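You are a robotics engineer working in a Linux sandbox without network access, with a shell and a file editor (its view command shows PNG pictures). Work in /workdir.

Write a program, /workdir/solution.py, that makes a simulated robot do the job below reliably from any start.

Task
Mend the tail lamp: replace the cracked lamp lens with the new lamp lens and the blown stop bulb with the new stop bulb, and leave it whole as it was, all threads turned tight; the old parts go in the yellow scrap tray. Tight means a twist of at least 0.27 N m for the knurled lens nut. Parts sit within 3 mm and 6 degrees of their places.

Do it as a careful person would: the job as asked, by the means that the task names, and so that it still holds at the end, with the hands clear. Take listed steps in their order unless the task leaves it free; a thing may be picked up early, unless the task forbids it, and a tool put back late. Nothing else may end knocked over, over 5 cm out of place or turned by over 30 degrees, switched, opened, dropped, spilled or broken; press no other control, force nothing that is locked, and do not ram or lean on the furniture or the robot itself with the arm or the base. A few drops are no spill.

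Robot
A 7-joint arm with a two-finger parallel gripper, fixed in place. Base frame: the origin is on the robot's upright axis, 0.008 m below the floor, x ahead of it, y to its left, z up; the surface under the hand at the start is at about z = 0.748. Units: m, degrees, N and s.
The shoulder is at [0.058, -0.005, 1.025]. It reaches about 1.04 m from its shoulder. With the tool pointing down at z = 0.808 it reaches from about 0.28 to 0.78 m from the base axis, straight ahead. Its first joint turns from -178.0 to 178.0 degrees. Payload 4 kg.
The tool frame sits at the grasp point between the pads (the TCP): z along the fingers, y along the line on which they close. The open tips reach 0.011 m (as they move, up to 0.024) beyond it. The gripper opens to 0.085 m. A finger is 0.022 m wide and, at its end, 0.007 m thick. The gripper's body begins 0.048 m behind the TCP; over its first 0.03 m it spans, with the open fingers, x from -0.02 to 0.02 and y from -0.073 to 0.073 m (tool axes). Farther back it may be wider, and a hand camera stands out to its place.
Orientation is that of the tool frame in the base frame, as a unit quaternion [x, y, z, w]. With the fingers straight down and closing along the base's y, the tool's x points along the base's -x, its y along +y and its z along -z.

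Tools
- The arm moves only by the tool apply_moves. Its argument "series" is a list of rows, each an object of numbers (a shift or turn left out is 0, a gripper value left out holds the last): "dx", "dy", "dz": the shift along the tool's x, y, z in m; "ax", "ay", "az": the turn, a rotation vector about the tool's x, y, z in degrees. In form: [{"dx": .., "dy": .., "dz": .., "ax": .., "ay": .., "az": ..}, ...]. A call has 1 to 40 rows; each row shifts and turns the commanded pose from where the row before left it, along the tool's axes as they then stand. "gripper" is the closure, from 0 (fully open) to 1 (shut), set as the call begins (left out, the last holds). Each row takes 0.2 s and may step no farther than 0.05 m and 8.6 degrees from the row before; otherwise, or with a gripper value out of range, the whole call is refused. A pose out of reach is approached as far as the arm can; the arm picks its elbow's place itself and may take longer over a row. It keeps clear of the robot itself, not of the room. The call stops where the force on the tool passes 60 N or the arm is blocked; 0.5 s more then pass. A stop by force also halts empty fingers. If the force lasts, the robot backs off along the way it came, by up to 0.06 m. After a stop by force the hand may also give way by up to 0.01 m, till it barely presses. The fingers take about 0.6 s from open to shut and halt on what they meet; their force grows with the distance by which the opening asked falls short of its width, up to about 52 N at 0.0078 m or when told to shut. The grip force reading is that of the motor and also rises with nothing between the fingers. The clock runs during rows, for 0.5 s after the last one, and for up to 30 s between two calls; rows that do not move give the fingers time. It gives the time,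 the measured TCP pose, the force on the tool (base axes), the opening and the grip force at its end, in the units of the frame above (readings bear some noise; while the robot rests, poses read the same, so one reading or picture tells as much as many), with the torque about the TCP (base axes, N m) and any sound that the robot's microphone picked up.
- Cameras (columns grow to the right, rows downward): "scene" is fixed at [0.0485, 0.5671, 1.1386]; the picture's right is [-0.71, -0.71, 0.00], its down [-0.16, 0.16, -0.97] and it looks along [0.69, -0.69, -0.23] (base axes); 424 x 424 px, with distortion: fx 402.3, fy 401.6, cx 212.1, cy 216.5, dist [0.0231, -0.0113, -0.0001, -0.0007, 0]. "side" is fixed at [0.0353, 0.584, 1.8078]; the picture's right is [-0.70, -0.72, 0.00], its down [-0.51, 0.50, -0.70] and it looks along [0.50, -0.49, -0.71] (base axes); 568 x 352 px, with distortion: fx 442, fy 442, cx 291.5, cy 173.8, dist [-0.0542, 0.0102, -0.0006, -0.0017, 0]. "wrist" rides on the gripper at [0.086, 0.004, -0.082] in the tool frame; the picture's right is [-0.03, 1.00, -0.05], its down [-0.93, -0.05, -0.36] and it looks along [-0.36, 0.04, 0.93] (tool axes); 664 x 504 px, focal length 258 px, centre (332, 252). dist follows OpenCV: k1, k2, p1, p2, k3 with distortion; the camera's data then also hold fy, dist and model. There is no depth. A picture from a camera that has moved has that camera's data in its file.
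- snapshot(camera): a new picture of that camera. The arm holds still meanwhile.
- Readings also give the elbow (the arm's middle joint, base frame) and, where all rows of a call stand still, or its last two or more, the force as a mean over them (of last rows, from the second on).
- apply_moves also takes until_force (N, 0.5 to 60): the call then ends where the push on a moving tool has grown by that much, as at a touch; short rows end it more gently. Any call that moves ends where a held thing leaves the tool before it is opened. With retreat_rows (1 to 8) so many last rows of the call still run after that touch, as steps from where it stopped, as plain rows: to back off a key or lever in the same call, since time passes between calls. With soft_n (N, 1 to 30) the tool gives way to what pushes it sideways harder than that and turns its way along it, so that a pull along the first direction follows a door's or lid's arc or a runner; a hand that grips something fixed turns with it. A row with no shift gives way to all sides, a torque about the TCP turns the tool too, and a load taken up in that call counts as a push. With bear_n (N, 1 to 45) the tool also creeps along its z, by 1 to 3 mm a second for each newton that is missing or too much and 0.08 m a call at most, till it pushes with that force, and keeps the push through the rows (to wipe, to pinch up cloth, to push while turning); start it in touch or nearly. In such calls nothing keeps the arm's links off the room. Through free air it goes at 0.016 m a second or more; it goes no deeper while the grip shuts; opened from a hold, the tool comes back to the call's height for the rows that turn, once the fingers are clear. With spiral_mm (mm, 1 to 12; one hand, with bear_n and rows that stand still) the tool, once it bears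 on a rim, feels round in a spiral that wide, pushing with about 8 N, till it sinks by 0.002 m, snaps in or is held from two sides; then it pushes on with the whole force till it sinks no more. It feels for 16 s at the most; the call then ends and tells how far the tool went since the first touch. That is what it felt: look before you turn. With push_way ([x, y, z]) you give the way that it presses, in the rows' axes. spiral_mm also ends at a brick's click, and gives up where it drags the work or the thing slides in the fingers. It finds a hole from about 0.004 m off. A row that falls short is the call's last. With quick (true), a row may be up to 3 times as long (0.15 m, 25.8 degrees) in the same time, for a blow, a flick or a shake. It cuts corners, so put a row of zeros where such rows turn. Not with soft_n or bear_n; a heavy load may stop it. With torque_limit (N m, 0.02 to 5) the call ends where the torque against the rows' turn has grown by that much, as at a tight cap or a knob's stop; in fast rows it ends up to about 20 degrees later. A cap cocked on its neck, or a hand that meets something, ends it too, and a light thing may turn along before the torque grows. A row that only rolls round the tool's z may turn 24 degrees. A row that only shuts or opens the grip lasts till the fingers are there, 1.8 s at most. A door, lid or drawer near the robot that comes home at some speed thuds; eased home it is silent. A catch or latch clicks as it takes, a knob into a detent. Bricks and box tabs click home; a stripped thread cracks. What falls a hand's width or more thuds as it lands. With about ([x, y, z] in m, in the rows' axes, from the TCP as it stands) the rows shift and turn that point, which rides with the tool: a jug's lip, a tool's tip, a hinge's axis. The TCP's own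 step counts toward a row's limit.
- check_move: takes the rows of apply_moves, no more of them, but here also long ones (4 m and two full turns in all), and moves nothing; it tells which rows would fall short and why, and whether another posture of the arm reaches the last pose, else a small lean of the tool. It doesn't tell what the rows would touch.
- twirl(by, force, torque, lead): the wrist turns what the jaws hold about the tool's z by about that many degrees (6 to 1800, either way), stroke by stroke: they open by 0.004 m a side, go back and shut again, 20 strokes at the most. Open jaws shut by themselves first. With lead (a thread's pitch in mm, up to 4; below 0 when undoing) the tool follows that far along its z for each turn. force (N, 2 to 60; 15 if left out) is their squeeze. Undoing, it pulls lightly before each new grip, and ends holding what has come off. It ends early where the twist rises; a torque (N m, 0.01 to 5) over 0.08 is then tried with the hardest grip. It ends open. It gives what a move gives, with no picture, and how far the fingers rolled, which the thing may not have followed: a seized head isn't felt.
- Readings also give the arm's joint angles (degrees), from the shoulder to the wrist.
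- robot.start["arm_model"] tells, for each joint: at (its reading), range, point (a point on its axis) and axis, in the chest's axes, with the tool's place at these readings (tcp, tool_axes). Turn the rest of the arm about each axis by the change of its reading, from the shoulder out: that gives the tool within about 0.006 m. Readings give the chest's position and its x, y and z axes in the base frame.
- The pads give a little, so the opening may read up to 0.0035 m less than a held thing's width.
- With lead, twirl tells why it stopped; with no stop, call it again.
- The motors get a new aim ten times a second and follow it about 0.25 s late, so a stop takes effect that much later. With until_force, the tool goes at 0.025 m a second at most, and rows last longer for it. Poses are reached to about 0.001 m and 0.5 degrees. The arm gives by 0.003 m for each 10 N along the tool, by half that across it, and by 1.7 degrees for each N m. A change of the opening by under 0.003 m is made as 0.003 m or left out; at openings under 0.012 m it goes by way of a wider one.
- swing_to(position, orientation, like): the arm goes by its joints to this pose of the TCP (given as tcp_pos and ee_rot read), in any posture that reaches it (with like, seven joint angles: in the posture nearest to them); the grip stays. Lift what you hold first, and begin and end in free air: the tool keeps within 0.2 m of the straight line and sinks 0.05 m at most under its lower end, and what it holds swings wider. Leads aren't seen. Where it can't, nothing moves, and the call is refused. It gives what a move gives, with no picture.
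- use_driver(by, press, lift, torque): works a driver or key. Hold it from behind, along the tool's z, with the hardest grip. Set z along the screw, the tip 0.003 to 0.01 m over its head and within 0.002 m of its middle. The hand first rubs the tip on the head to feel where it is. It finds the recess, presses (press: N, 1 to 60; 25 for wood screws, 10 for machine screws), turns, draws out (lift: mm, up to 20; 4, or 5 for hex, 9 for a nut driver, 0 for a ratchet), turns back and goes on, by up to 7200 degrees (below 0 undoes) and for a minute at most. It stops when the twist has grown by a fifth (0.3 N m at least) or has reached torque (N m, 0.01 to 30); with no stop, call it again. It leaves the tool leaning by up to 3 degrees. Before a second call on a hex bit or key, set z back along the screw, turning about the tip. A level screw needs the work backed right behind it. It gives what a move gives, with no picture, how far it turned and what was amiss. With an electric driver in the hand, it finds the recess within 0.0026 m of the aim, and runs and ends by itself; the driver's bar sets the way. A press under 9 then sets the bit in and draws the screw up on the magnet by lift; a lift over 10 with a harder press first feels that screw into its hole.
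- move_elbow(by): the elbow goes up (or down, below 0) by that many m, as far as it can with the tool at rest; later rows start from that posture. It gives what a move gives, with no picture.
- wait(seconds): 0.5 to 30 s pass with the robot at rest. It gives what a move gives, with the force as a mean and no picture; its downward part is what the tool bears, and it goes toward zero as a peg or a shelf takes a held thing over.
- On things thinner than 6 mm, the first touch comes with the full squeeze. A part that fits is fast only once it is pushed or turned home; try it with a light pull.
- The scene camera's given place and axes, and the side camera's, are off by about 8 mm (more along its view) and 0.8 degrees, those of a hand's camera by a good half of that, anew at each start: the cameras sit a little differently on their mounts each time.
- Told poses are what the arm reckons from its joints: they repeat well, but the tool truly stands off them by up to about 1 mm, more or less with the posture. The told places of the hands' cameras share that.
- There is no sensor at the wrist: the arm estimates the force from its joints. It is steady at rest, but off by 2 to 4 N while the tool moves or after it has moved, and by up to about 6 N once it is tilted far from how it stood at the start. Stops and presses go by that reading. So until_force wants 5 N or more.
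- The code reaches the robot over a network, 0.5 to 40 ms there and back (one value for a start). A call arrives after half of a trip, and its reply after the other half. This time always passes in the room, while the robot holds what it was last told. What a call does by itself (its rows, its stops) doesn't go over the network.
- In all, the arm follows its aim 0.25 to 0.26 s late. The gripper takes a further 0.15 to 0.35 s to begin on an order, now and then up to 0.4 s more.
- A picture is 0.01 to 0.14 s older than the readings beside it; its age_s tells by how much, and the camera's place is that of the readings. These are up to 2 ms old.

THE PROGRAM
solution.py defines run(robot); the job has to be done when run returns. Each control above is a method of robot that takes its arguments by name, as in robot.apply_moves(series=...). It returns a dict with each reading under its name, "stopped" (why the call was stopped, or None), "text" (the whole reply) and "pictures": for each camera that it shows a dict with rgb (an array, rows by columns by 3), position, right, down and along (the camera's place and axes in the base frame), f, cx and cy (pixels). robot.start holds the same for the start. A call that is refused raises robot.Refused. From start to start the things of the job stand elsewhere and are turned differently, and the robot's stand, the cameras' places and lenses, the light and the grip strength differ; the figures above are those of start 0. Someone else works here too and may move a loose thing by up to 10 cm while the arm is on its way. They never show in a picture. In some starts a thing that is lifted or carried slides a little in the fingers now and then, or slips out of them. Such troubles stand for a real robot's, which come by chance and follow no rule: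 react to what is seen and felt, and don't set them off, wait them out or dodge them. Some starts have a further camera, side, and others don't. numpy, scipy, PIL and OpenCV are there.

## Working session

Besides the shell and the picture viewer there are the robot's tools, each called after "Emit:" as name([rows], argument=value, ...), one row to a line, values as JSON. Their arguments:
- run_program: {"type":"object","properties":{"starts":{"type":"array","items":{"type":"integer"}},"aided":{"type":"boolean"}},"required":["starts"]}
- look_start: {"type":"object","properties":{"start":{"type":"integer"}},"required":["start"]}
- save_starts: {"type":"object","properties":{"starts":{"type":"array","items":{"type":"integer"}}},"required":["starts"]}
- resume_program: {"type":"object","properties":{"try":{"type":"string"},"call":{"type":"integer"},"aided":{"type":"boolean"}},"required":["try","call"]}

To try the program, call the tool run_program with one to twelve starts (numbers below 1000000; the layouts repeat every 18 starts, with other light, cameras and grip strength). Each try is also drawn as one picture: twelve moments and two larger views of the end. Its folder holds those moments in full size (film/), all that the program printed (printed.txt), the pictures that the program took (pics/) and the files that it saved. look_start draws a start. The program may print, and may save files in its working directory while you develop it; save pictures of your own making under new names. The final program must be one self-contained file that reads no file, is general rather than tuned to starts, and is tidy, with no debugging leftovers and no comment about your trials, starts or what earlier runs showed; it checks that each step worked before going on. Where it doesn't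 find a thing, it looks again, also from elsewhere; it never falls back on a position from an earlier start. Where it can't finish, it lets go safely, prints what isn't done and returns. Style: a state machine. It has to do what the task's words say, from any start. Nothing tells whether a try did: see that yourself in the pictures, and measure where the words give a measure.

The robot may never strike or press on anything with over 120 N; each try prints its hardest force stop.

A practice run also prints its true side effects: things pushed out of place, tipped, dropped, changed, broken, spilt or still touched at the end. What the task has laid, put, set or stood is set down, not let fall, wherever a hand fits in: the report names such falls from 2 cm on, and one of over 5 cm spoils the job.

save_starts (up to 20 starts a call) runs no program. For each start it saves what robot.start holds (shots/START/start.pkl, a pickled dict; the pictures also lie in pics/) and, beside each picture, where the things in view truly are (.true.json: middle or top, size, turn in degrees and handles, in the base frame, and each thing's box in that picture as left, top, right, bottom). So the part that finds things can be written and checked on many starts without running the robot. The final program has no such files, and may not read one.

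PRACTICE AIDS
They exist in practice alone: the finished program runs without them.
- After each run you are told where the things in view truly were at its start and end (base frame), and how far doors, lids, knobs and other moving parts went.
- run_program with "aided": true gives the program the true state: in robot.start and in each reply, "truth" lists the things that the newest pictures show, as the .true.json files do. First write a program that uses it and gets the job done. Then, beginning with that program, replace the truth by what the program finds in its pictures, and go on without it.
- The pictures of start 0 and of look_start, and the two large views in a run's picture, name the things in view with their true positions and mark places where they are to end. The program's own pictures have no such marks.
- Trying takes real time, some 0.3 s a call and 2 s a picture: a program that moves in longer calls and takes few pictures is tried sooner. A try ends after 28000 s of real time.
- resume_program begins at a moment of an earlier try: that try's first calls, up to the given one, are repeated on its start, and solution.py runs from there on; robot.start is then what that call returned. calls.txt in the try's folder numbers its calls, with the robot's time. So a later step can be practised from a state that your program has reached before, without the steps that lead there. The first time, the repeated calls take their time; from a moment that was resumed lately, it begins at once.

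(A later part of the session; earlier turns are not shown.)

Emit:
run_program(starts=[2000,2001,2002,2003,2004,2005,2006,2007,2008,2009,2010,2011])

```text
start 2000: the program ran to its end; ended at 1120 s after 670 calls; force stops 0; side effects: none; picture: runs/036_start2000/film.png
truly, at the start (base frame, m): new lamp lens middle [0.391, 0.265, 0.768], turned -51.0 degrees; new stop bulb middle [0.659, 0.249, 0.753], turned -26.0 degrees; knurled lens nut middle [0.561, 0.457, 0.833], turned -41.0 degrees; cracked lamp lens middle [0.561, 0.457, 0.799], turned -41.0 degrees; yellow scrap tray top [0.771, 0.28, 0.748], turned -57.0 degrees
truly, at the end (base frame, m): new lamp lens middle [0.56, 0.457, 0.799], turned -41.0 degrees; new stop bulb middle [0.536, 0.479, 0.8], turned -55.0 degrees; knurled lens nut middle [0.561, 0.457, 0.833], turned -86.0 degrees; cracked lamp lens middle [0.742, 0.278, 0.772], turned 123.0 degrees; blown stop bulb middle [0.792, 0.362, 0.766], turned -158.0 degrees; yellow scrap tray top [0.771, 0.28, 0.748], turned -57.0 degrees; bulb holder block middle [0.366, 0.537, 0.749], turned -88.0 degrees; yellow scrap tray middle [0.771, 0.28, 0.76], turned -57.0 degrees
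seat_lens: the new lens does not sit on its gasket
seat_lens: the new lens does not sit on its gasket
inspect: the nut has not come down on the lens

start 2001: the program ran to its end; ended at 608 s after 348 calls; force stops 0; side effects: none; picture: runs/036_start2001/film.png
truly, at the start (base frame, m): new lamp lens middle [0.811, 0.03, 0.755], turned -90.0 degrees; new stop bulb middle [0.544, -0.016, 0.74], turned 70.0 degrees; knurled lens nut middle [0.679, -0.151, 0.821], turned -104.0 degrees; cracked lamp lens middle [0.679, -0.151, 0.787], turned -104.0 degrees; yellow scrap tray top [0.618, -0.407, 0.735], turned -89.0 degrees; bulb holder block middle [0.655, 0.041, 0.754], turned -80.0 degrees
truly, at the end (base frame, m): new lamp lens middle [0.679, -0.15, 0.787], turned -104.0 degrees; new stop bulb middle [0.687, -0.118, 0.787], turned 58.0 degrees; knurled lens nut middle [0.679, -0.151, 0.821], turned -81.0 degrees; cracked lamp lens middle [0.618, -0.401, 0.759], turned 122.0 degrees; blown stop bulb middle [0.575, -0.462, 0.754], turned 137.0 degrees; yellow scrap tray top [0.618, -0.407, 0.735], turned -89.0 degrees; yellow scrap tray middle [0.618, -0.407, 0.747], turned -89.0 degrees; bulb holder block middle [0.655, 0.041, 0.754], turned -80.0 degrees; leaflet middle [0.93, -0.287, 0.859], turned -97.0 degrees

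start 2002: the program ran to its end; ended at 738 s after 436 calls; force stops 0; side effects: none; picture: runs/036_start2002/film.png
truly, at the start (base frame, m): new lamp lens middle [0.751, 0.141, 0.775], turned -122.0 degrees; new stop bulb middle [0.598, -0.133, 0.76], turned -87.0 degrees; knurled lens nut middle [0.723, -0.072, 0.842], turned -78.0 degrees; cracked lamp lens middle [0.723, -0.072, 0.807], turned -78.0 degrees; yellow scrap tray top [0.779, -0.333, 0.753], turned -91.0 degrees
truly, at the end (base frame, m): new lamp lens middle [0.722, -0.072, 0.807], turned -78.0 degrees; new stop bulb middle [0.716, -0.038, 0.808], turned 63.0 degrees; knurled lens nut middle [0.723, -0.072, 0.842], turned -44.0 degrees; cracked lamp lens middle [0.777, -0.318, 0.778], turned 149.0 degrees; blown stop bulb middle [0.735, -0.376, 0.772], turned -50.0 degrees; yellow scrap tray top [0.779, -0.333, 0.753], turned -91.0 degrees; yellow scrap tray middle [0.779, -0.333, 0.763], turned -91.0 degrees
pull_old_bulb: the blown bulb does not come out

start 2003: the program ran to its end; ended at 673 s after 416 calls; force stops 0; side effects: none; picture: runs/036_start2003/film.png
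truly, at the start (base frame, m): new lamp lens middle [0.418, 0.59, 0.767], turned 162.0 degrees; new stop bulb middle [0.583, 0.481, 0.752], turned -12.0 degrees; knurled lens nut middle [0.622, 0.306, 0.835], turned -52.0 degrees; cracked lamp lens middle [0.622, 0.306, 0.8], turned -52.0 degrees; yellow scrap tray top [0.796, 0.1, 0.745], turned -38.0 degrees; bulb holder block middle [0.449, 0.432, 0.747], turned 130.0 degrees
truly, at the end (base frame, m): new lamp lens middle [0.621, 0.307, 0.8], turned -52.0 degrees; new stop bulb middle [0.6, 0.334, 0.8], turned -64.0 degrees; knurled lens nut middle [0.622, 0.306, 0.835], turned 73.0 degrees; cracked lamp lens middle [0.749, 0.139, 0.771], turned -129.0 degrees; blown stop bulb middle [0.778, 0.064, 0.765], turned -90.0 degrees; yellow scrap tray top [0.796, 0.1, 0.745], turned -38.0 degrees; yellow scrap tray middle [0.796, 0.1, 0.757], turned -38.0 degrees; bulb holder block middle [0.449, 0.432, 0.747], turned 130.0 degrees

start 2004: the program ran to its end; ended at 696 s after 425 calls; force stops 0; side effects: none; picture: runs/036_start2004/film.png
truly, at the start (base frame, m): new lamp lens middle [0.706, 0.336, 0.761], turned -63.0 degrees; new stop bulb middle [0.574, 0.286, 0.746], turned -28.0 degrees; knurled lens nut middle [0.674, 0.226, 0.83], turned -52.0 degrees; cracked lamp lens middle [0.674, 0.226, 0.795], turned -52.0 degrees; yellow scrap tray top [0.866, 0.021, 0.74], turned -47.0 degrees
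truly, at the end (base frame, m): new lamp lens middle [0.674, 0.226, 0.795], turned -52.0 degrees; new stop bulb middle [0.653, 0.254, 0.795], turned 85.0 degrees; knurled lens nut middle [0.674, 0.226, 0.83], turned 62.0 degrees; cracked lamp lens middle [0.836, 0.014, 0.766], turned 133.0 degrees; blown stop bulb middle [0.864, 0.066, 0.75], turned 127.0 degrees; yellow scrap tray top [0.867, 0.021, 0.74], turned -47.0 degrees; yellow scrap tray middle [0.867, 0.021, 0.751], turned -47.0 degrees; bulb holder block middle [0.463, 0.411, 0.742], turned -101.0 degrees

start 2005: the program ran to its end; ended at 667 s after 384 calls; force stops 0; side effects: none; picture: runs/036_start2005/film.png
truly, at the start (base frame, m): new lamp lens middle [0.753, -0.134, 0.762], turned 71.0 degrees; new stop bulb middle [0.555, -0.321, 0.747], turned -147.0 degrees; knurled lens nut middle [0.642, -0.246, 0.831], turned -97.0 degrees; cracked lamp lens middle [0.642, -0.246, 0.796], turned -97.0 degrees; yellow scrap tray top [0.639, -0.496, 0.74], turned -102.0 degrees; bulb holder block middle [0.569, -0.001, 0.743], turned -56.0 degrees
truly, at the end (base frame, m): new lamp lens middle [0.642, -0.246, 0.796], turned -97.0 degrees; new stop bulb middle [0.646, -0.211, 0.796], turned 44.0 degrees; knurled lens nut middle [0.642, -0.246, 0.831], turned -75.0 degrees; cracked lamp lens middle [0.614, -0.475, 0.767], turned 77.0 degrees; blown stop bulb middle [0.702, -0.464, 0.76], turned -169.0 degrees; yellow scrap tray top [0.639, -0.496, 0.74], turned -102.0 degrees; yellow scrap tray middle [0.639, -0.496, 0.752], turned -102.0 degrees; bulb holder block middle [0.569, -0.001, 0.743], turned -56.0 degrees

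start 2006: the program ran to its end; ended at 652 s after 381 calls; force stops 0; side effects: none; picture: runs/036_start2006/film.png
truly, at the start (base frame, m): new lamp lens middle [0.519, 0.251, 0.763], turned -91.0 degrees; new stop bulb middle [0.518, 0.554, 0.748], turned 116.0 degrees; knurled lens nut middle [0.603, 0.376, 0.833], turned -43.0 degrees; cracked lamp lens middle [0.603, 0.376, 0.797], turned -43.0 degrees; yellow scrap tray top [0.797, 0.211, 0.741], turned -45.0 degrees; bulb holder block middle [0.456, 0.486, 0.743], turned 7.0 degrees
truly, at the end (base frame, m): new lamp lens middle [0.603, 0.376, 0.797], turned -43.0 degrees; new stop bulb middle [0.577, 0.4, 0.797], turned 107.0 degrees; knurled lens nut middle [0.603, 0.376, 0.833], turned -21.0 degrees; cracked lamp lens middle [0.799, 0.213, 0.767], turned 166.0 degrees; blown stop bulb middle [0.804, 0.15, 0.761], turned -134.0 degrees; yellow scrap tray top [0.798, 0.212, 0.741], turned -45.0 degrees; bulb holder block middle [0.456, 0.486, 0.743], turned 7.0 degrees; yellow scrap tray middle [0.798, 0.212, 0.752], turned -45.0 degrees; leaflet middle [0.696, 0.588, 0.867], turned -45.0 degrees

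start 2007: the program ran to its end; ended at 593 s after 342 calls; force stops 0; side effects: none; picture: runs/036_start2007/film.png
truly, at the start (base frame, m): new lamp lens middle [0.656, 0.369, 0.761], turned 42.0 degrees; new stop bulb middle [0.554, -0.021, 0.746], turned -166.0 degrees; knurled lens nut middle [0.7, -0.003, 0.828], turned -83.0 degrees; cracked lamp lens middle [0.7, -0.003, 0.793], turned -83.0 degrees; yellow scrap tray top [0.764, -0.287, 0.739], turned -76.0 degrees; bulb holder block middle [0.677, 0.224, 0.741], turned -52.0 degrees
truly, at the end (base frame, m): new lamp lens middle [0.7, -0.003, 0.793], turned -83.0 degrees; new stop bulb middle [0.696, 0.031, 0.794], turned 64.0 degrees; knurled lens nut middle [0.7, -0.003, 0.828], turned 21.0 degrees; cracked lamp lens middle [0.728, -0.275, 0.765], turned 104.0 degrees; blown stop bulb middle [0.784, -0.217, 0.758], turned -159.0 degrees; yellow scrap tray top [0.765, -0.287, 0.739], turned -76.0 degrees; yellow scrap tray middle [0.765, -0.287, 0.75], turned -76.0 degrees; leaflet middle [0.934, 0.02, 0.877], turned -83.0 degrees; bulb holder block middle [0.677, 0.224, 0.741], turned -52.0 degrees

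start 2008: the program ran to its end; ended at 660 s after 376 calls; force stops 0; side effects: none; picture: runs/036_start2008/film.png
truly, at the start (base frame, m): new lamp lens middle [0.738, -0.014, 0.769], turned 78.0 degrees; new stop bulb middle [0.688, -0.111, 0.754], turned 81.0 degrees; knurled lens nut middle [0.641, -0.223, 0.835], turned -98.0 degrees; cracked lamp lens middle [0.641, -0.223, 0.801], turned -98.0 degrees; yellow scrap tray top [0.623, -0.487, 0.748], turned -83.0 degrees; bulb holder block middle [0.629, 0.052, 0.75], turned -142.0 degrees
truly, at the end (base frame, m): new lamp lens middle [0.641, -0.223, 0.801], turned -98.0 degrees; new stop bulb middle [0.646, -0.19, 0.801], turned 46.0 degrees; knurled lens nut middle [0.641, -0.223, 0.835], turned -105.0 degrees; cracked lamp lens middle [0.592, -0.473, 0.773], turned 97.0 degrees; blown stop bulb middle [0.646, -0.425, 0.767], turned 167.0 degrees; yellow scrap tray top [0.623, -0.487, 0.748], turned -83.0 degrees; yellow scrap tray middle [0.623, -0.487, 0.76], turned -83.0 degrees

start 2009: the program ran to its end; ended at 643 s after 378 calls; force stops 0; side effects: none; picture: runs/036_start2009/film.png
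truly, at the start (base frame, m): new lamp lens middle [0.399, 0.265, 0.756], turned -82.0 degrees; new stop bulb middle [0.533, 0.538, 0.741], turned 85.0 degrees; knurled lens nut middle [0.614, 0.326, 0.824], turned -54.0 degrees; cracked lamp lens middle [0.614, 0.326, 0.789], turned -54.0 degrees; yellow scrap tray top [0.799, 0.136, 0.734], turned -71.0 degrees
truly, at the end (base frame, m): new lamp lens middle [0.614, 0.326, 0.789], turned -54.0 degrees; new stop bulb middle [0.594, 0.354, 0.789], turned 94.0 degrees; knurled lens nut middle [0.614, 0.326, 0.824], turned 135.0 degrees; cracked lamp lens middle [0.771, 0.126, 0.76], turned 109.0 degrees; blown stop bulb middle [0.84, 0.18, 0.754], turned 54.0 degrees; yellow scrap tray top [0.799, 0.136, 0.734], turned -71.0 degrees; yellow scrap tray middle [0.799, 0.136, 0.745], turned -71.0 degrees; bulb holder block middle [0.429, 0.463, 0.736], turned -68.0 degrees; leaflet middle [0.736, 0.518, 0.861], turned -60.0 degrees

start 2010: the program ran to its end; ended at 638 s after 361 calls; force stops 0; side effects: none; picture: runs/036_start2010/film.png
truly, at the start (base frame, m): new lamp lens middle [0.756, -0.009, 0.772], turned 83.0 degrees; new stop bulb middle [0.512, 0.031, 0.757], turned 35.0 degrees; knurled lens nut middle [0.666, -0.137, 0.839], turned -85.0 degrees; cracked lamp lens middle [0.666, -0.137, 0.804], turned -85.0 degrees; yellow scrap tray top [0.725, -0.395, 0.75], turned -86.0 degrees; bulb holder block middle [0.56, 0.106, 0.752], turned -134.0 degrees; yellow scrap tray middle [0.725, -0.395, 0.762], turned -86.0 degrees
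truly, at the end (base frame, m): new lamp lens middle [0.666, -0.137, 0.804], turned -85.0 degrees; new stop bulb middle [0.663, -0.103, 0.804], turned 46.0 degrees; knurled lens nut middle [0.666, -0.137, 0.839], turned 148.0 degrees; cracked lamp lens middle [0.727, -0.397, 0.776], turned 124.0 degrees; blown stop bulb middle [0.691, -0.444, 0.77], turned -141.0 degrees; yellow scrap tray top [0.726, -0.395, 0.75], turned -86.0 degrees; yellow scrap tray middle [0.726, -0.395, 0.762], turned -86.0 degrees; bulb holder block middle [0.56, 0.106, 0.752], turned -134.0 degrees; leaflet middle [0.929, -0.159, 0.875], turned -89.0 degrees

start 2011: the program ran to its end; ended at 732 s after 445 calls; force stops 0; side effects: none; picture: runs/036_start2011/film.png
truly, at the start (base frame, m): new lamp lens middle [0.608, -0.44, 0.773], turned -68.0 degrees; new stop bulb middle [0.484, -0.394, 0.758], turned -129.0 degrees; knurled lens nut middle [0.496, -0.534, 0.84], turned -123.0 degrees; cracked lamp lens middle [0.496, -0.534, 0.806], turned -123.0 degrees; yellow scrap tray top [0.375, -0.761, 0.752], turned -128.0 degrees
truly, at the end (base frame, m): new lamp lens middle [0.496, -0.534, 0.806], turned -124.0 degrees; new stop bulb middle [0.515, -0.506, 0.806], turned 26.0 degrees; knurled lens nut middle [0.496, -0.534, 0.84], turned -145.0 degrees; cracked lamp lens middle [0.375, -0.758, 0.777], turned -98.0 degrees; blown stop bulb middle [0.299, -0.772, 0.762], turned 60.0 degrees; yellow scrap tray top [0.375, -0.761, 0.752], turned -128.0 degrees; yellow scrap tray middle [0.375, -0.761, 0.762], turned -128.0 degrees
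fetch_nut: the fingers closed to 0.0177 m on a thing 0.0233 m wide
```

```bash
cd /workdir && for s in 2000 2002 2011; do echo == $s; cat runs/036_start$s/printed.txt; done; ls runs/036_start2000 runs/036_start2000/pics | head -80; cat src/60_job.py
```

```text
== 2000
seat_lens: the new lens does not sit on its gasket
seat_lens: the new lens does not sit on its gasket
inspect: the nut has not come down on the lens
== 2002
pull_old_bulb: the blown bulb does not come out
== 2011
fetch_nut: the fingers closed to 0.0177 m on a thing 0.0233 m wide
runs/036_start2000:
calls.txt
film
film.png
pics
printed.txt
solution.py

runs/036_start2000/pics:
000_scene.json
000_scene.png
000_side.json
000_side.png
000_wrist.json
000_wrist.png
005_wrist.json
005_wrist.png
007_wrist.json
007_wrist.png
009_wrist.json
009_wrist.png
012_wrist.json
012_wrist.png
014_wrist.json
014_wrist.png
017_wrist.json
017_wrist.png
019_wrist.json
019_wrist.png
022_wrist.json
022_wrist.png
024_wrist.json
024_wrist.png
100_wrist.json
100_wrist.png
122_wrist.json
122_wrist.png
130_wrist.json
130_wrist.png
132_wrist.json
132_wrist.png
134_wrist.json
134_wrist.png
137_wrist.json
137_wrist.png
152_wrist.json
152_wrist.png
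161_wrist.json
161_wrist.png
165_wrist.json
165_wrist.png
170_wrist.json
170_wrist.png
174_wrist.json
174_wrist.png
179_wrist.json
179_wrist.png
183_wrist.json
183_wrist.png
189_wrist.json
189_wrist.png
200_wrist.json
200_wrist.png
206_wrist.json
206_wrist.png
217_wrist.json
217_wrist.png
222_wrist.json
222_wrist.png
226_wrist.json
226_wrist.png
232_wrist.json
232_wrist.png
240_wrist.json
240_wrist.png
244_wrist.json
244_wrist.png
251_wrist.json
251_wrist.png
266_wrist.json
# --------------------------------------------------------------------------------------------- job

PITCH = 0.001  # of the nut's thread
STROKE = 260.0  # the turn of the wrist between two grips
THREAD = 0.0055  # how far the nut goes onto the stud
TIGHT, AMPLE = 0.27, 0.6  # the twist that the nut must have, and the twist at which to leave off (N m)
NUT_GRIP, FULL_GRIP = 70.0, np.inf  # with the first, the pads slip before the thread comes to harm
HARDEST_PUSH = 48.0
MOST_SETBACKS, MOST_VISITS = 4, 12  # of any one state

GOALS = {OLD_LENS: "in the scrap tray", OLD_BULB: "in the scrap tray", NEW_BULB: "home in its socket",
         NEW_LENS: "on the lamp", LENS_NUT: "tight on the new lens"}


class Job(Handler):
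    """The state machine. A state returns the next one, or raises Setback."""

    def __init__(self, robot):
        super().__init__(robot)
        self.visits, self.setbacks = Counter(), Counter()
        self.done = set()
        self.lens_seat = None
        self.turns_off = self.turns_on = 0.0  # how far the nut was turned to undo it, and since it was put on

    def run(self):
        with_load = (self.park_nut, self.scrap_part, self.turn_bulb, self.insert_bulb, self.stand_lens, self.seat_lens,
                     self.start_nut, self.give_up)
        state = self.find_lamp
        while state:
            self.visits[state] += 1
            if self.setbacks[state] > MOST_SETBACKS or self.visits[state] > MOST_VISITS:
                state = {self.give_up: self.stand_clear, self.stand_clear: None}.get(state, self.give_up)
                continue
            try:
                if self.held and state not in with_load:
                    self.put_back()
                state = state()
            except Exception as trouble:
                state = self.recover(state, trouble)
        for name, goal in GOALS.items():
            if name not in self.done:
                print(f"Not done: the {name} is not {goal}.")

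    def recover(self, state, trouble):
        """The state to go on with after a trouble."""
        print(f"{state.__name__}: {trouble}")
        self.setbacks[state] += 1
        name = self.held or LENS_NUT
        if isinstance(trouble, Dropped):
            self.part_with_load()
            if not self.visits[self.give_up]:
                fetch = {LENS_NUT: self.fetch_nut, NEW_BULB: self.fetch_bulb, NEW_LENS: self.fetch_lens}
                return fetch.get(name, self.check_scrap)
        return getattr(trouble, "then", None) or state

    def lamp_point(self, z, x=0.0):
        return self.bench.lamp.at(np.array([x, 0, z]))

    def find_lamp(self):
        bench = self.bench
        self.arm.unwind(bench.overview(bench.ahead - 20))
        centre = bench.on_table(self.arm.shoulder) + 0.65 * heading(bench.ahead)
        views = bench.survey(self.setbacks[self.find_lamp])
        if not (found := find_things(LAMP, views, centre, 0.5, 1.0, leeway=[0.01, 0.01, 0.01, 0, 0, 8])):
            raise Setback("the lamp is not in view")
        bench.measure_lamp(found[0])
        self.lens_seat = Pose(self.lamp_point(LENS_SEAT), bench.lamp.pose.R)
        bench.things = {LAMP: Thing(OPEN_LAMP, bench.lamp.pose, bench.size),
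                        OLD_LENS: Thing(LENS, self.lens_seat, bench.size)}
        return self.find_parts

    def find_parts(self):
        bench = self.bench
        if leaflet := find_leaflet(bench.overviews, bench.lamp.pose.p, bench.ahead):
            bench.things[LEAFLET] = leaflet
        for name in (SCRAP_TRAY, NEW_LENS, NEW_BULB):
            found = bench.candidates(name, bench.overviews, bench.lamp.pose.p, 0.6)
            bench.things[name] = found[0] if found else bench.locate(name)
        return self.unscrew_nut

    # The nut is turned in strokes, with the tool's axis on the stud.

    def at_nut(self, wrist, lift=0.0):
        """The tool on the nut, when that stands so far above its seat, with the last joint at about that angle."""
        seat = self.lamp_point(LENS_TOP)
        return reaching(seat + lift * Z, self.bench.outward(seat) + 180 + wrist, depth=NUT_DEPTH)

    def regrip_nut(self, wrist, lift, force):
        arm = self.arm
        if arm.opening < 0.033:
            arm.grip(0.036)
        arm.roll(arm.posture(arm.pose)[6] - wrist)
        arm.settle(self.at_nut(wrist, np.clip(lift, 0, THREAD)), 0.001)
        arm.take(2 * NUT_RADIUS * self.bench.size, force)

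    def nut_is_free(self):
        """A light pull: either the nut comes up with the hand, or the hand goes back."""
        arm = self.arm
        start = arm.pose.p[2]
        arm.rise(0.003)
        if arm.pose.p[2] > start + 0.0015:
            arm.rise(0.003)
            if arm.pose.p[2] > start + 0.004:
                return True
            arm.rise(-0.003)
        arm.rise(-0.003)
        return False

    def unscrew_nut(self):
        arm, size = self.arm, self.bench.size
        grasp = Grasp(self.at_nut(-STROKE / 2), 0.04, 2 * NUT_RADIUS * size, 0)
        self.hover(grasp, 0.03)
        self.close_on(LENS_NUT, Thing(NUT, Pose(self.lamp_point(LENS_TOP)), size), grasp, FULL_GRIP)
        for turned in STROKE * np.arange(1, 17):
            arm.roll(-STROKE, -PITCH * STROKE / 360)
            if self.nut_is_free():
                self.turns_off = self.turns_off or turned
                arm.rise(0.02, 0.005)
                return self.park_nut
            self.regrip_nut(-STROKE / 2, PITCH * turned / 360, FULL_GRIP)
        self.release()
        raise Setback("the nut does not come off")

    def park_nut(self):
        """Set the nut on the table, as nearly upright as the hand can."""
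        rests = [(abs(pitch), pointing_down(way, pitch) @ self.bench.load.pose.R)
                 for way in range(0, 360, 30) for pitch in (-50, -35, -25, -12, 0, 12, 25, 35)]
        self.put_aside([(0.1 * pitch + 0.3 * max(0, angle_between(R[:, 2], Z) - 8), R) for pitch, R in rests], 0.06)
        if NEW_LENS in self.done:
            return self.fetch_nut
        return self.fetch_lens if NEW_BULB in self.done else self.lift_old_lens

    def fetch_nut(self):
        nut = self.bench.locate(LENS_NUT)
        if norm(nut.centre() - self.lamp_point(LENS_TOP + 0.012)) < 0.005 and nut.tilt() < UPRIGHT:
            return self.unscrew_nut
        self.pick(LENS_NUT, self.best_grasp(LENS_NUT, nut_grasps(nut)))
        return self.start_nut if NEW_LENS in self.done and nut.tilt() < 5 else self.park_nut

    # The old parts.

    def scrap_grasps(self, lens, shifts=(0,)):
        """Grasps on the old lens, with a demerit for those that would not reach into the tray."""
        arm, places = self.arm, list(self.tray_places(lens))

        def stretch(tool):
            return norm(arm.lean_needed(tool)) + 3 * max(0, 5 - arm.ease(arm.within_reach(tool)))

        for grasp in lens_grasps(lens, shifts):
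            hold = lens.pose.inverse() * grasp.tool
            placing = min(demerit + stretch(pose * hold) for demerit, pose in places)
            yield grasp._replace(demerit=grasp.demerit + placing)

    def lift_old_lens(self):
        bench = self.bench
        lens = Thing(LENS, self.lens_seat, bench.size)
        grasp = min(self.scrap_grasps(lens),
                    key=lambda grasp: grasp.demerit + 3 * bench.cost(grasp.tool, grasp.opening, [OLD_LENS]))
        self.hover(grasp, 0.045)
        self.close_on(OLD_LENS, lens, grasp)
        self.arm.rise(STUD_TOP - LENS_SEAT + 0.015, 0.006)
        return self.scrap_part

    def bulb_in_socket(self, lean=0.0):
        """The stop bulb in its socket, and the best grasp on it. With the hand leaning out, the arm pulls harder."""
        bench = self.bench
        bulb = Thing(BULB, Pose(self.lamp_point(GLOBE_SEAT, -SOCKET_X)), bench.size)
        leaning = bulb.pose.turned(lean * heading(bench.ahead - 90))
        tools = [leaning * reaching(0 * Z, bearing(bench.lamp.pose.x) + flip, depth=0.011) for flip in (0, 180)]
        tool = min(tools, key=lambda tool: bench.cost(tool, 0.04, [OLD_BULB, NEW_BULB]))
        return bulb, Grasp(tool, 0.04, 2 * GLOBE_RADIUS * bench.size, 0)

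    def is_in_socket(self, bulb):
        return norm(bulb.pose.p - self.lamp_point(GLOBE_SEAT + 0.001, -SOCKET_X)) < 0.005

    def pull_old_bulb(self):
        arm, bench = self.arm, self.bench
        views = bench.look_at(self.lamp_point(GLOBE_SEAT), [(60, 0)], 0.11)
        stop, flasher = (tint_at(views, "amber", self.lamp_point(GLOBE_SEAT, x) + ring(0.007, 0)).mean()
                         for x in (-SOCKET_X, SOCKET_X))
        if stop > flasher + 0.2:
            bench.things[LAMP] = bench.lamp.put(bench.lamp.pose.turned(180 * Z))
        bulb, grasp = self.bulb_in_socket(17 if self.setbacks[self.pull_old_bulb] else 0)
        self.hover(grasp, 0.035)
        self.close_on(OLD_BULB, bulb, grasp, FULL_GRIP)
        arm.rise(0.035, 0.002)
        if arm.pose.p[2] < grasp.tool.p[2] + 0.025:
            raise Setback("the blown bulb does not come out")
        return self.scrap_part

    def scrap_part(self):
        bench = self.bench
        goal = cheapest(((demerit + 0.5 * self.placing_lean(pose), pose)
                         for demerit, pose in self.tray_places(bench.load.put(self.taken_from))), self.placing_cost)
        bench.travel(self.tool_for(goal).shifted(0.11 * Z))
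        view = bench.look()
        self.check_hold(view)
        if not bench.confirm(SCRAP_TRAY, [view]):
            bench.locate(SCRAP_TRAY)
            return self.scrap_part
        self.set_down(goal)
        return self.check_scrap

    def check_scrap(self):
        """See where the old part lies, and take it up again unless that is in the tray."""
        bench = self.bench
        name = OLD_BULB if self.visits[self.pull_old_bulb] else OLD_LENS
        onward = self.fetch_bulb if name == OLD_BULB else self.pull_old_bulb
        part = bench.locate(name, otherwise=onward)
        if not bench.confirm(SCRAP_TRAY, bench.close_ups):
            bench.locate(SCRAP_TRAY)
        if self.room_in_tray(part) > -0.006 and part.points()[:, 2].min() < bench.table + 0.015:
            self.done.add(name)
            return onward
        if name == OLD_BULB and self.is_in_socket(part):
            return self.pull_old_bulb
        grasps = bulb_grasps(part) if name == OLD_BULB else self.scrap_grasps(part, (0, -0.025, 0.025))
        self.pick(name, self.best_grasp(name, grasps))
        return self.scrap_part

    # The new parts.

    def fit_on_lamp(self, goal, clearance, slack):
        """Line the load up over its place and lower it, feeling round if need be; tells whether it got there."""
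        arm, bench = self.arm, self.bench
        for attempt in range(3):
            bench.travel(self.tool_for(goal).shifted((clearance + 0.012) * Z))
            self.check_hold(bench.look())
            tool = self.tool_for(goal)
            arm.settle(tool.shifted((clearance + 0.004) * Z))
            if arm.touch_down(tool.p[2], slack):
                return True
            if attempt:
                arm.rest(3, bear_n=8, spiral_mm=4, push_way=(-Z @ arm.pose.R).tolist())
                if arm.pose.p[2] < tool.p[2] + slack or arm.touch_down(tool.p[2], slack):
                    return True
        return False

    def fetch_bulb(self):
        bulb = self.bench.locate(NEW_BULB)
        if self.is_in_socket(bulb):
            return self.press_bulb
        grasp = self.best_grasp(NEW_BULB, slanting_grasps(bulb))
        aslant = UPRIGHT < bulb.tilt() < 90 and self.grasp_cost(NEW_BULB, grasp) < 6 + 4 * self.visits[self.turn_bulb]
        self.pick(NEW_BULB, grasp if aslant else self.best_grasp(NEW_BULB, bulb_grasps(bulb)))
        return self.insert_bulb if aslant or bulb.tilt() < UPRIGHT else self.turn_bulb

    def turn_bulb(self):
        """Lay the bulb where and how it can be taken from behind."""
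        axis = self.taken_from.z
        lying = turn(swing(axis, heading(bearing(axis)) + np.radians(BULB_SAG) * Z)) @ self.taken_from.R
        self.put_aside([(0, turn(yaw * Z) @ lying) for yaw in range(0, 360, 20)], 0.07)
        return self.fetch_bulb

    def insert_bulb(self):
        self.arm.sounds = ""
        goal = min(upright(self.lamp_point(GLOBE_SEAT, -SOCKET_X), 10), key=self.placing_cost)
        if not self.fit_on_lamp(goal, SOCKET_TOP - GLOBE_SEAT - BULB_FOOT, 0.004):
            raise Setback("the bulb does not enter its socket", self.turn_bulb)
        self.release()
        return self.press_bulb

    def bulb_is_home(self):
        return self.arm.sounds.rfind("snap") > self.arm.sounds.rfind("pop")

    def press_bulb(self):
        """Push the bulb till it snaps home: held by its globe, or, if that has failed, under the finger tips."""
        arm = self.arm
        bulb, grasp = self.bulb_in_socket()
        self.hover(grasp, 0.035)
        if fit(bulb, [self.bench.look()], LOOSE, 4, others=[self.bench.lamp])[0].support < 0.2:
            raise Setback("the bulb is not to be seen in its socket", self.fetch_bulb)
        if self.setbacks[self.press_bulb] % 2:
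            arm.grip(0)
            arm.touch_down(bulb.pose.p[2] + GLOBE_RADIUS + tip_reach(0), 0.006)
        else:
            self.close_on(NEW_BULB, bulb, grasp, FULL_GRIP)
        idle, pushes = min(arm.force[2], 4), 0
        while not self.bulb_is_home() and arm.force[2] - idle < HARDEST_PUSH and pushes < 16:
            arm.move(arm.pose.shifted(-0.003 * Z))
            pushes += 1
        arm.rise(0.003 * pushes - 0.001, 0.005)
        self.release()
        if not self.bulb_is_home():
            raise Setback("the bulb has not snapped home")
        self.done.add(NEW_BULB)
        return self.fetch_lens

    def fetch_lens(self):
        bench = self.bench
        lens = bench.locate(NEW_LENS)
        if lens.tilt() > 45:
            rolls = [roll for roll in (-16, 16) if roll * lens.pose.y[2] > -8]
            self.pick(NEW_LENS, self.best_grasp(NEW_LENS, lens_grasps(lens, rolls=rolls)))
            return self.stand_lens

        def onward(grasp):
            seating = bench.cost(self.lens_seat * lens.pose.inverse() * grasp.tool, grasp.opening, [NEW_LENS])
            return grasp._replace(demerit=grasp.demerit + 3 * seating)

        self.pick(NEW_LENS, self.best_grasp(NEW_LENS, map(onward, lens_grasps(lens))))
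        return self.seat_lens

    def stand_lens(self):
        """Set the lens on the table: a fallen one on a long edge, so far over that it settles on its next face."""
        level = self.taken_from.levelled()
        rolls = (0,) if level.z[2] > 0.5 else (-70, 70)
        rests = [turn(yaw * Z) @ turn(roll * level.x) @ level.R for yaw in range(0, 360, 20) for roll in rolls]
        self.put_aside([(angle_between(R[:, 2], Z), R) for R in rests], 0.1)
        return self.fetch_lens

    def seat_lens(self):
        if not self.fit_on_lamp(self.lens_seat, STUD_TOP - LENS_SEAT, 0.0035):
            raise Setback("the lens does not go down on its gasket", self.stand_lens)
        self.release()
        self.check_lens(self.fetch_lens)
        self.done.add(NEW_LENS)
        return self.fetch_nut

    def sits_at(self, parts, pose, others=()):
        """Whether the last close pictures show a part within the job's tolerances of that pose."""
        part = Thing(parts, pose, self.bench.size)
        seen, _ = fit(part, self.bench.close_ups, [0.002, 0.002, 0.002, 1, 1, 1], 4, Pose(part.centre()), others)
        shifted, turned = norm(seen.centre() - part.centre()), norm(turn_vector(seen.pose.R.T @ pose.R))
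        return seen.support > 0.25 and shifted < 0.003 and turned < 6

    def check_lens(self, remedy):
        self.bench.look_closely(self.lamp_point(LENS_TOP), 0.1)
        if not self.sits_at(LENS, self.lens_seat):
            self.done.discard(NEW_LENS)
            raise Setback("the new lens does not sit on its gasket", remedy)

    def start_nut(self):
        arm, bench = self.arm, self.bench
        bench.load = bench.load.put(Pose(bench.load.centre() + NUT_HEIGHT * bench.size / 2 * Z, turn(180 * X)))
        goal = Pose(self.lamp_point(LENS_TOP), self.at_nut(STROKE / 2).R @ bench.load.pose.R)
        if not self.fit_on_lamp(goal, STUD_TOP - LENS_TOP, 0.0075):
            raise Setback("the nut does not find the stud", self.park_nut)
        arm.take(2 * NUT_RADIUS * bench.size, NUT_GRIP)
        arm.rise(-0.002)
        arm.roll(STROKE, PITCH * STROKE / 360, 8, torque_limit=0.3, about=bench.load.pose.p.tolist())
        arm.rise(0.002)
        if self.nut_is_free():
            arm.rise(0.02)
            raise Setback("the thread has not taken")
        self.part_with_load()
        self.turns_on = STROKE
        return self.run_nut_down

    def run_nut_down(self):
        """Turn the nut till it meets the lens. The twist reading is noisy, so a stop far too early is passed over."""
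        arm, stops = self.arm, 0
        while stops < 3:
            self.regrip_nut(STROKE / 2, max(THREAD - PITCH * self.turns_on / 360, 0.001), NUT_GRIP)
            start = arm.posture(arm.pose)[6]
            stopped = arm.roll(STROKE, PITCH * STROKE / 360, 14, torque_limit=0.3)
            self.turns_on += start - arm.posture(arm.pose)[6] if stopped else STROKE
            stops = stops + 1 if stopped else 0
            if self.turns_on > self.turns_off - 2 * STROKE * stopped:
                break
        return self.tighten_nut

    def tighten_nut(self):
        """Turn on in small steps, and compare their twist with that of the same steps with open fingers."""
        arm = self.arm
        self.regrip_nut(45, THREAD - PITCH * self.turns_on / 360, NUT_GRIP)
        held, free = [arm.twist], []
        while len(held) < 20 and min(held[-2:]) - held[0] < AMPLE:
            arm.roll(4)
            held.append(arm.twist)
        arm.grip(0.036)
        for _ in range(6):
            arm.roll(4)
            free.append(arm.twist)
        if np.mean(sorted(held)[-3:]) - np.mean(free) < TIGHT:
            return self.run_nut_down
        self.release()
        return self.inspect

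    def inspect(self):
        self.check_lens(self.unscrew_nut)
        if not self.sits_at(NUT, Pose(self.lamp_point(LENS_TOP))):
            raise Setback("the nut has not come down on the lens", self.unscrew_nut)
        self.done.add(LENS_NUT)
        return self.stand_clear

    # The ends.

    def give_up(self):
        if self.held:
            self.put_aside([(0, turn(yaw * Z) @ self.taken_from.R) for yaw in range(0, 360, 30)], 0.08)
        return self.stand_clear

    def stand_clear(self):
        self.release()
        self.bench.travel(self.bench.overview(self.bench.ahead - 8))


def run(robot):
    Job(robot).run()
```

View /workdir/runs/036_start2000/film.png

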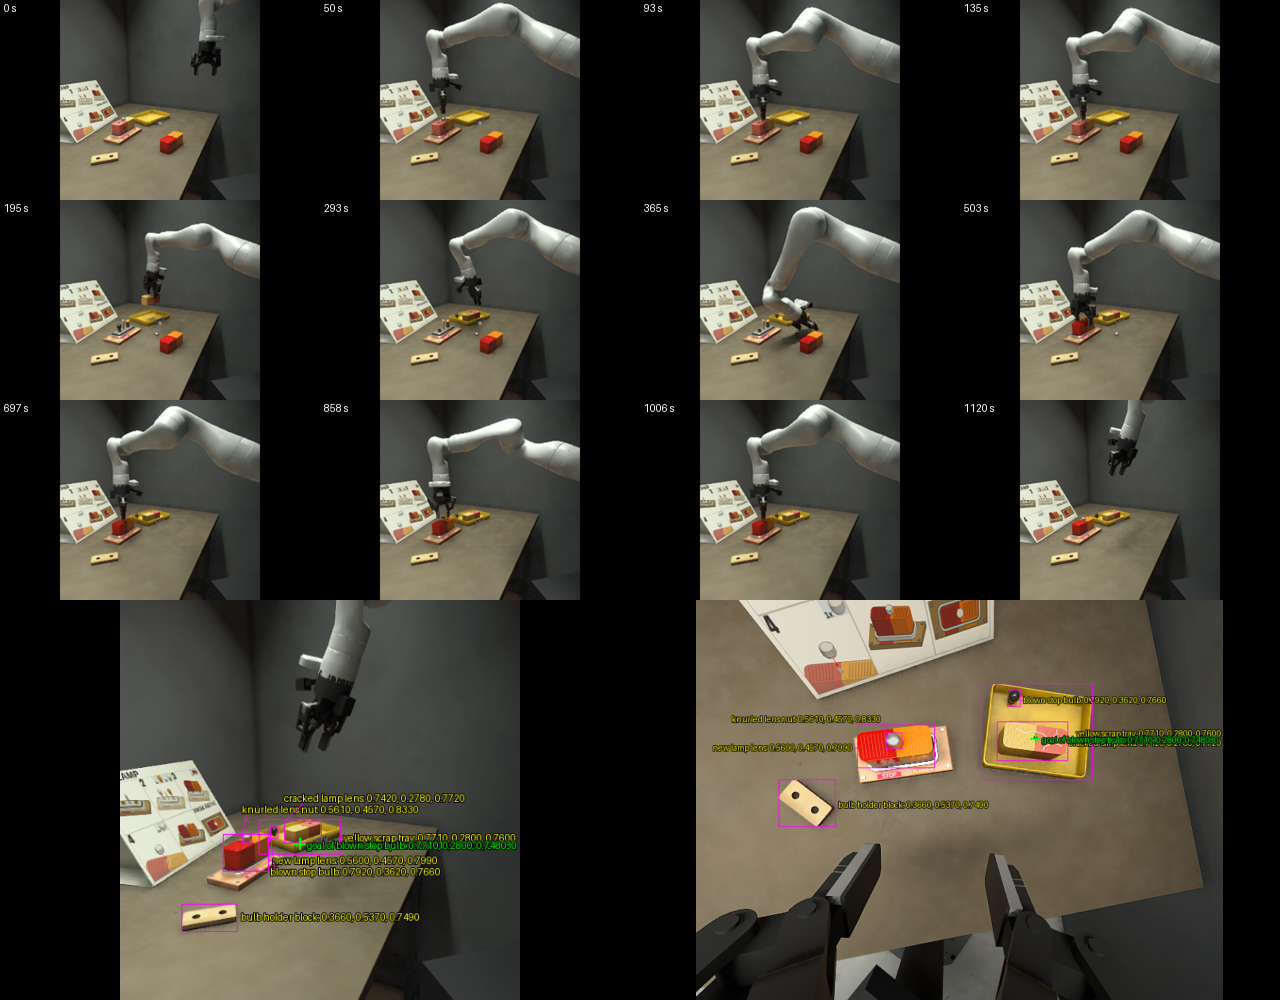

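```bash
cd /workdir && cat src/40_bench.py
```

```text
# ------------------------------------------------------------------------------------------- bench


class Bench:
    """What is known of the work place, and the ways of finding out."""

    def __init__(self, robot, arm):
        self.robot, self.arm = robot, arm
        self.mount = Pose()
        self.squint = angle_between(arm.pose.z, np.array(robot.start["pictures"]["wrist"]["along"]))
        self.table, self.size = 0.745, 1.0  # first guesses, until the lamp is measured
        self.things = {}
        self.strays = set()  # things that may have come to lie on others
        self.load = None  # what the hand holds, in the tool's frame
        self.overviews, self.close_ups = [], []
        self.ahead = self.first_bearing()

    @property
    def lamp(self):
        return self.things[LAMP]

    def on_table(self, point):
        return np.array([*point[:2], self.table])

    def outward(self, point):
        return bearing(point - self.arm.shoulder)

    def radius(self, points):
        return norm((points - self.arm.shoulder)[..., :2])

    def in_easy_reach(self, pose):
        radius = self.radius(pose.p)
        shift = (np.clip(radius, 0.38, 0.8) - radius) * heading(self.outward(pose.p))
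        return self.arm.within_reach(pose.shifted(shift))

    def carried(self):
        return self.load and self.load.put(self.arm.pose * self.load.pose)

    def first_bearing(self):
        """Which way the gaudy things lie, by the fixed camera."""
        view = View(self.robot.start["pictures"]["scene"])
        foot = self.on_table(self.arm.shoulder) + 0.025 * Z
        plan = grid(foot, 0.9, 0.005)
        plan = plan[np.abs(self.radius(plan) - 0.62) < 0.28]
        way = sum(unit(tint_at([view], name, plan) @ (plan - foot)) for name in ("yellow", "red"))
        return bearing(way + 0.01 * (self.arm.pose.p - foot))

    def look(self):
        picture = self.robot.snapshot(camera="wrist")["pictures"]["wrist"]
        return View(picture, self.mount, Thing(hand_parts(self.arm.opening), self.arm.pose), self.carried())

    def travel(self, goal):
        """Go up, across and down, with the hand and its load above everything on the table."""
        arm = self.arm
        self.unwind()
        bulk = np.vstack([hand_skin(0.03)] + ([self.load.points()] if self.load else []))
        level = self.table + STUD_TOP + 0.025 - min((bulk @ pose.R.T)[:, 2].min() for pose in arm.path(goal, 0.05))
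        above = goal.at_height(max(level, goal.p[2]))
        if arm.pose.p[2] < level - 0.005:
            arm.go(arm.pose.at_height(level), 0.025)
        arm.go(above)
        arm.raise_elbow()
        if self.unwind():
            arm.go(above)
        if goal.p[2] < level:
            arm.go(goal, 0.025)
        arm.check_arrival(goal, 0.025)

    def unwind(self):
        """Bring a wound-up arm back to its usual posture, high over the table; tells whether there was need."""
        arm, need = self.arm, self.arm.is_wound_up()
        if need:
            high = self.overview(self.outward(arm.pose.p))
            arm.move(arm.pose.at_height(high.p[2]))
            arm.unwind(high)
        return need

    def overview(self, way, radius=0.53, height=0.32):
        """The tool pose in which the camera looks down on the table from high up."""
        place = self.on_table(self.arm.shoulder) + radius * heading(way) + height * Z
        return Pose(place, pointing_down(way + 180, -self.squint - 3))

    def survey(self, attempt=0):
        """Pictures of the whole work place; later attempts take them from elsewhere."""
        ways, radius = (((-20, 0, 20), 0.53), ((30, 10, -10, -30), 0.42), ((-34, -12, 12, 34), 0.58))[attempt % 3]
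        cameras = [picture["position"] for name, picture in self.robot.start["pictures"].items() if name != "wrist"]
        self.overviews = []
        for way in ways:
            pose = self.overview(self.ahead + way, radius)
            if all(norm((pose.p - camera)[:2]) > 0.22 for camera in cameras):
                self.travel(pose)
                self.overviews.append(self.look())
        return self.overviews

    def look_at(self, point, poses, distance, aside=0.04):
        """Pictures of a point for some (roll, pitch) of the tool, the roll counted from the outward way."""
        views = []
        for roll, pitch in poses:
            way = self.outward(point) + 180 + roll
            goals = [reaching(point, way, share * pitch, distance, aside) for share in (1, 0.5, 0)]
            goal = max(map(self.in_easy_reach, goals), key=lambda goal: min(0, self.arm.ease(goal)))
            while self.gap(self.arm.within_reach(goal).at(hand_skin(FULL_OPENING))) < 0.025:
                goal = goal.shifted(0.01 * Z - 0.01 * heading(self.outward(point)))
            self.travel(goal)
            views.append(self.look())
        return views

    def look_closely(self, point, distance, all_round=False):
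        side = -80 if self.arm.joints[6] < 0 else 80
        poses = [(side, 18), (0, 0), (-side, 18)]
        if all_round:
            poses = [(side, 18), (0, 20), (0, -12), (-side, 18), (-1.8 * side, 6)]
        self.close_ups = self.look_at(np.minimum(point, self.on_table(point) + LENS_TOP * Z), poses, distance, 0.02)
        return self.close_ups

    def measure_lamp(self, lamp):
        """Fit the lamp and the camera's mount together, to pictures from all round."""
        views = self.look_at(lamp.at(0.04 * Z), [(80, 22), (0, -20), (-80, 22)], 0.135, 0.035)
        leeway = [0.01, 0.01, 0.015, 0, 0, 4, 0.04, 0, 0, 0, 0.005, 0.005, 0.007, 0.6, 0.6, 0.6]
        top = Thing(lens_parts(LENS_SEAT)[1:], lamp.pose, 1.0)
        tops = [top.put(top.pose.shifted(lift * Z)) for lift in (-0.015, 0, 0.015)]
        top, mount = max((fit(top, views + self.overviews, leeway, 14) for top in tops), key=lambda got: got[0].support)
        views += self.look_at(top.at((LENS_TOP + NUT_HEIGHT) * Z), [(-120, 0), (0, 0), (120, 0)], 0.04, 0)
        for view in views + self.overviews:
            view.camera = view.camera * mount
        lamp, rest = fit(Thing(SHUT_LAMP, top.pose, top.size), views, leeway, 4)
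        if lamp.support < 0.5:
            raise Setback("what looked like the lamp does not have its shape")
        for view in views + self.overviews:
            view.camera = view.camera * rest
        self.mount = self.mount * mount * rest
        self.things[LAMP], self.table, self.size = lamp, lamp.pose.p[2], lamp.size[0]
        self.ahead = self.outward(lamp.pose.p)
        self.close_ups = views

    def candidates(self, name, views, centre, extent):
        """Sightings of a thing that are over the table and are not something else that is known."""
        if name == SCRAP_TRAY:
            return find_trays(views, self.on_table(centre), extent)
        plan = grid(self.lamp.pose.p, 0.7, 0.01)
        bare = ndimage.binary_opening(tint_at(self.overviews + views, "bare", plan) > 0.3)
        top = plan[bare & largest_patch(ndimage.binary_dilation(bare, iterations=2))]
        table = Part(top - Z, top + Z, self.lamp.points())
        others = [thing for other, thing in self.things.items() if other not in (name, LEAFLET)]

        def possible(places):
            tests = [np.abs(self.radius(places) - 0.62) < 0.33, table.heights(places).max(-1) < 0,
                     *(thing.distance(places + 0.012 * Z) > 0.003 for thing in others)]
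            if LEAFLET in self.things:
                tests.append(self.things[LEAFLET].distance(places) > (0.005 if name in self.strays else 0.02))
            borne = np.any([thing.distance(places) < 0.02 for thing in others], axis=0)
            return np.all(tests, axis=0) & (borne | (places[:, 2] < self.table + 0.02))

        levels = np.arange(0, STUD_TOP, 0.008) if name in self.strays else [0]
        found = find_things(name, views, self.on_table(centre), extent, self.size, possible, ON_TABLE, levels, others)
        for other in others:
            margin = 0.005 if other.parts in (BULB, NUT) else -0.005
            found = [thing for thing in found if other.distance(thing.centre()) > margin]
        return found

    def examine(self, name, lead):
        """Look closely at what may be a thing; from all round if it lies in an unusual way."""
        for all_round, extent in ((False, 0.14), (True, 0.03)):
            place = lead.centre()
            views = self.look_closely(place, 0.07 + 0.7 * norm(np.ptp(lead.points(), axis=0)), all_round)
            found = self.candidates(name, views, place, extent)
            if not found or likeness(lead := found[0]) < 0.15:
                return None
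            usual = name == SCRAP_TRAY or lies_as_usual(KINDS[name], lead)
            if all_round or usual and norm((lead.centre() - place)[:2]) < 0.03:
                return lead

    def locate(self, name, otherwise=None):
        """Find a loose thing from close by: where it was last seen, else anywhere on the table."""
        leads, doubtful = [self.things[name]] if name in self.things else [], []
        for attempt in range(4):
            if attempt or not leads:
                leads = self.candidates(name, self.survey(attempt - 1), self.lamp.pose.p, 0.65)[:3]
            for lead in leads + sorted(doubtful, key=likeness)[-1:]:
                if found := self.examine(name, lead):
                    if likeness(found) > 0.34 - 0.04 * attempt:
                        self.things[name] = found
                        return found
                    doubtful.append(found)
        raise Setback(f"the {name} is nowhere to be seen", otherwise)

    def confirm(self, name, views):
        """Whether a thing is still where it was seen; if so, its place is brought up to date."""
        thing = self.things[name]
        others = [self.carried(), self.things.get(OLD_LENS) if name == SCRAP_TRAY else None]
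        seen, _ = fit(thing, views, ON_TABLE, 4, Pose(thing.centre()), others)
        if seen.support < 0.3 or norm((seen.centre() - thing.centre())[:2]) > 0.006:
            return False
        self.things[name] = seen
        return True

    def gap(self, points, only=None, but=()):
        """The least distance from points to the known things."""
        gaps = [0.05]
        for name, thing in self.things.items():
            if name not in but and (only is None or name in only):
                corners = thing.points()
                near = points[((points > corners.min(0) - 0.05) & (points < corners.max(0) + 0.05)).all(-1)]
                gaps.append(thing.distance(near).min(initial=1))
        return min(gaps)

    def clutter(self, points):
        """How much of these points stands where the last close pictures show something unknown."""
        points = points[points[:, 2] < self.table + 0.06]
        weight = 1 - (points[:, 2] - self.table) / 0.06
        for view in self.close_ups:
            weight *= tint_at([view], "bare", points) < 0.5
        weight *= tint_at(self.close_ups, "bare", points, 1.0) < 0.5
        feet = points[weight > 0] * [1, 1, 0] + (self.table + 0.012) * Z
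        unknown = np.ones(len(feet), bool)
        for thing in self.things.values():
            unknown &= thing.distance(feet) > 0.008
        return weight[weight > 0][unknown].sum()

    def cost(self, tool, opening, but=()):
        """How awkward a tool pose is: 0 if it is easily reached and clear of everything."""
        lean = norm(self.arm.lean_needed(tool))
        tool = self.arm.within_reach(tool)
        points = tool.at(hand_skin(opening))
        bulk = points[hand_skin(opening)[:, 2] < -0.02]
        tight = max(0, 0.005 - self.gap(points, but=but), 0.012 - self.gap(bulk, but=but),
                    self.table + 0.012 - bulk[:, 2].min())
        ease = self.arm.ease(tool)
        return lean + 3 * max(0, 5 - ease) + 0.1 * max(0, 20 - ease) + 3000 * tight

    def free_spots(self, views):
        """Places on the bare table in easy reach, with the room round each, the best first."""
        cell = 0.01
        plan = grid(self.lamp.pose.p, 0.5, cell)
        bare = tint_at(self.overviews, "bare", plan) > 0.4
        bare &= tint_at(views, "bare", plan, 1.0) > 0.4
        for thing in self.things.values():
            bare &= thing.distance(plan + 0.012 * Z) > 0.005
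        room = ndimage.distance_transform_edt(bare) * cell
        merit = room.clip(0, 0.1) - 0.1 * norm(plan - self.lamp.pose.p)
        merit[np.abs(self.radius(plan) - 0.56) > 0.11] = -1
        while merit.max() > 0:
            best = np.unravel_index(merit.argmax(), merit.shape)
            yield plan[best], room[best]
            merit[norm(plan - plan[best]) < 0.05] = -1
```

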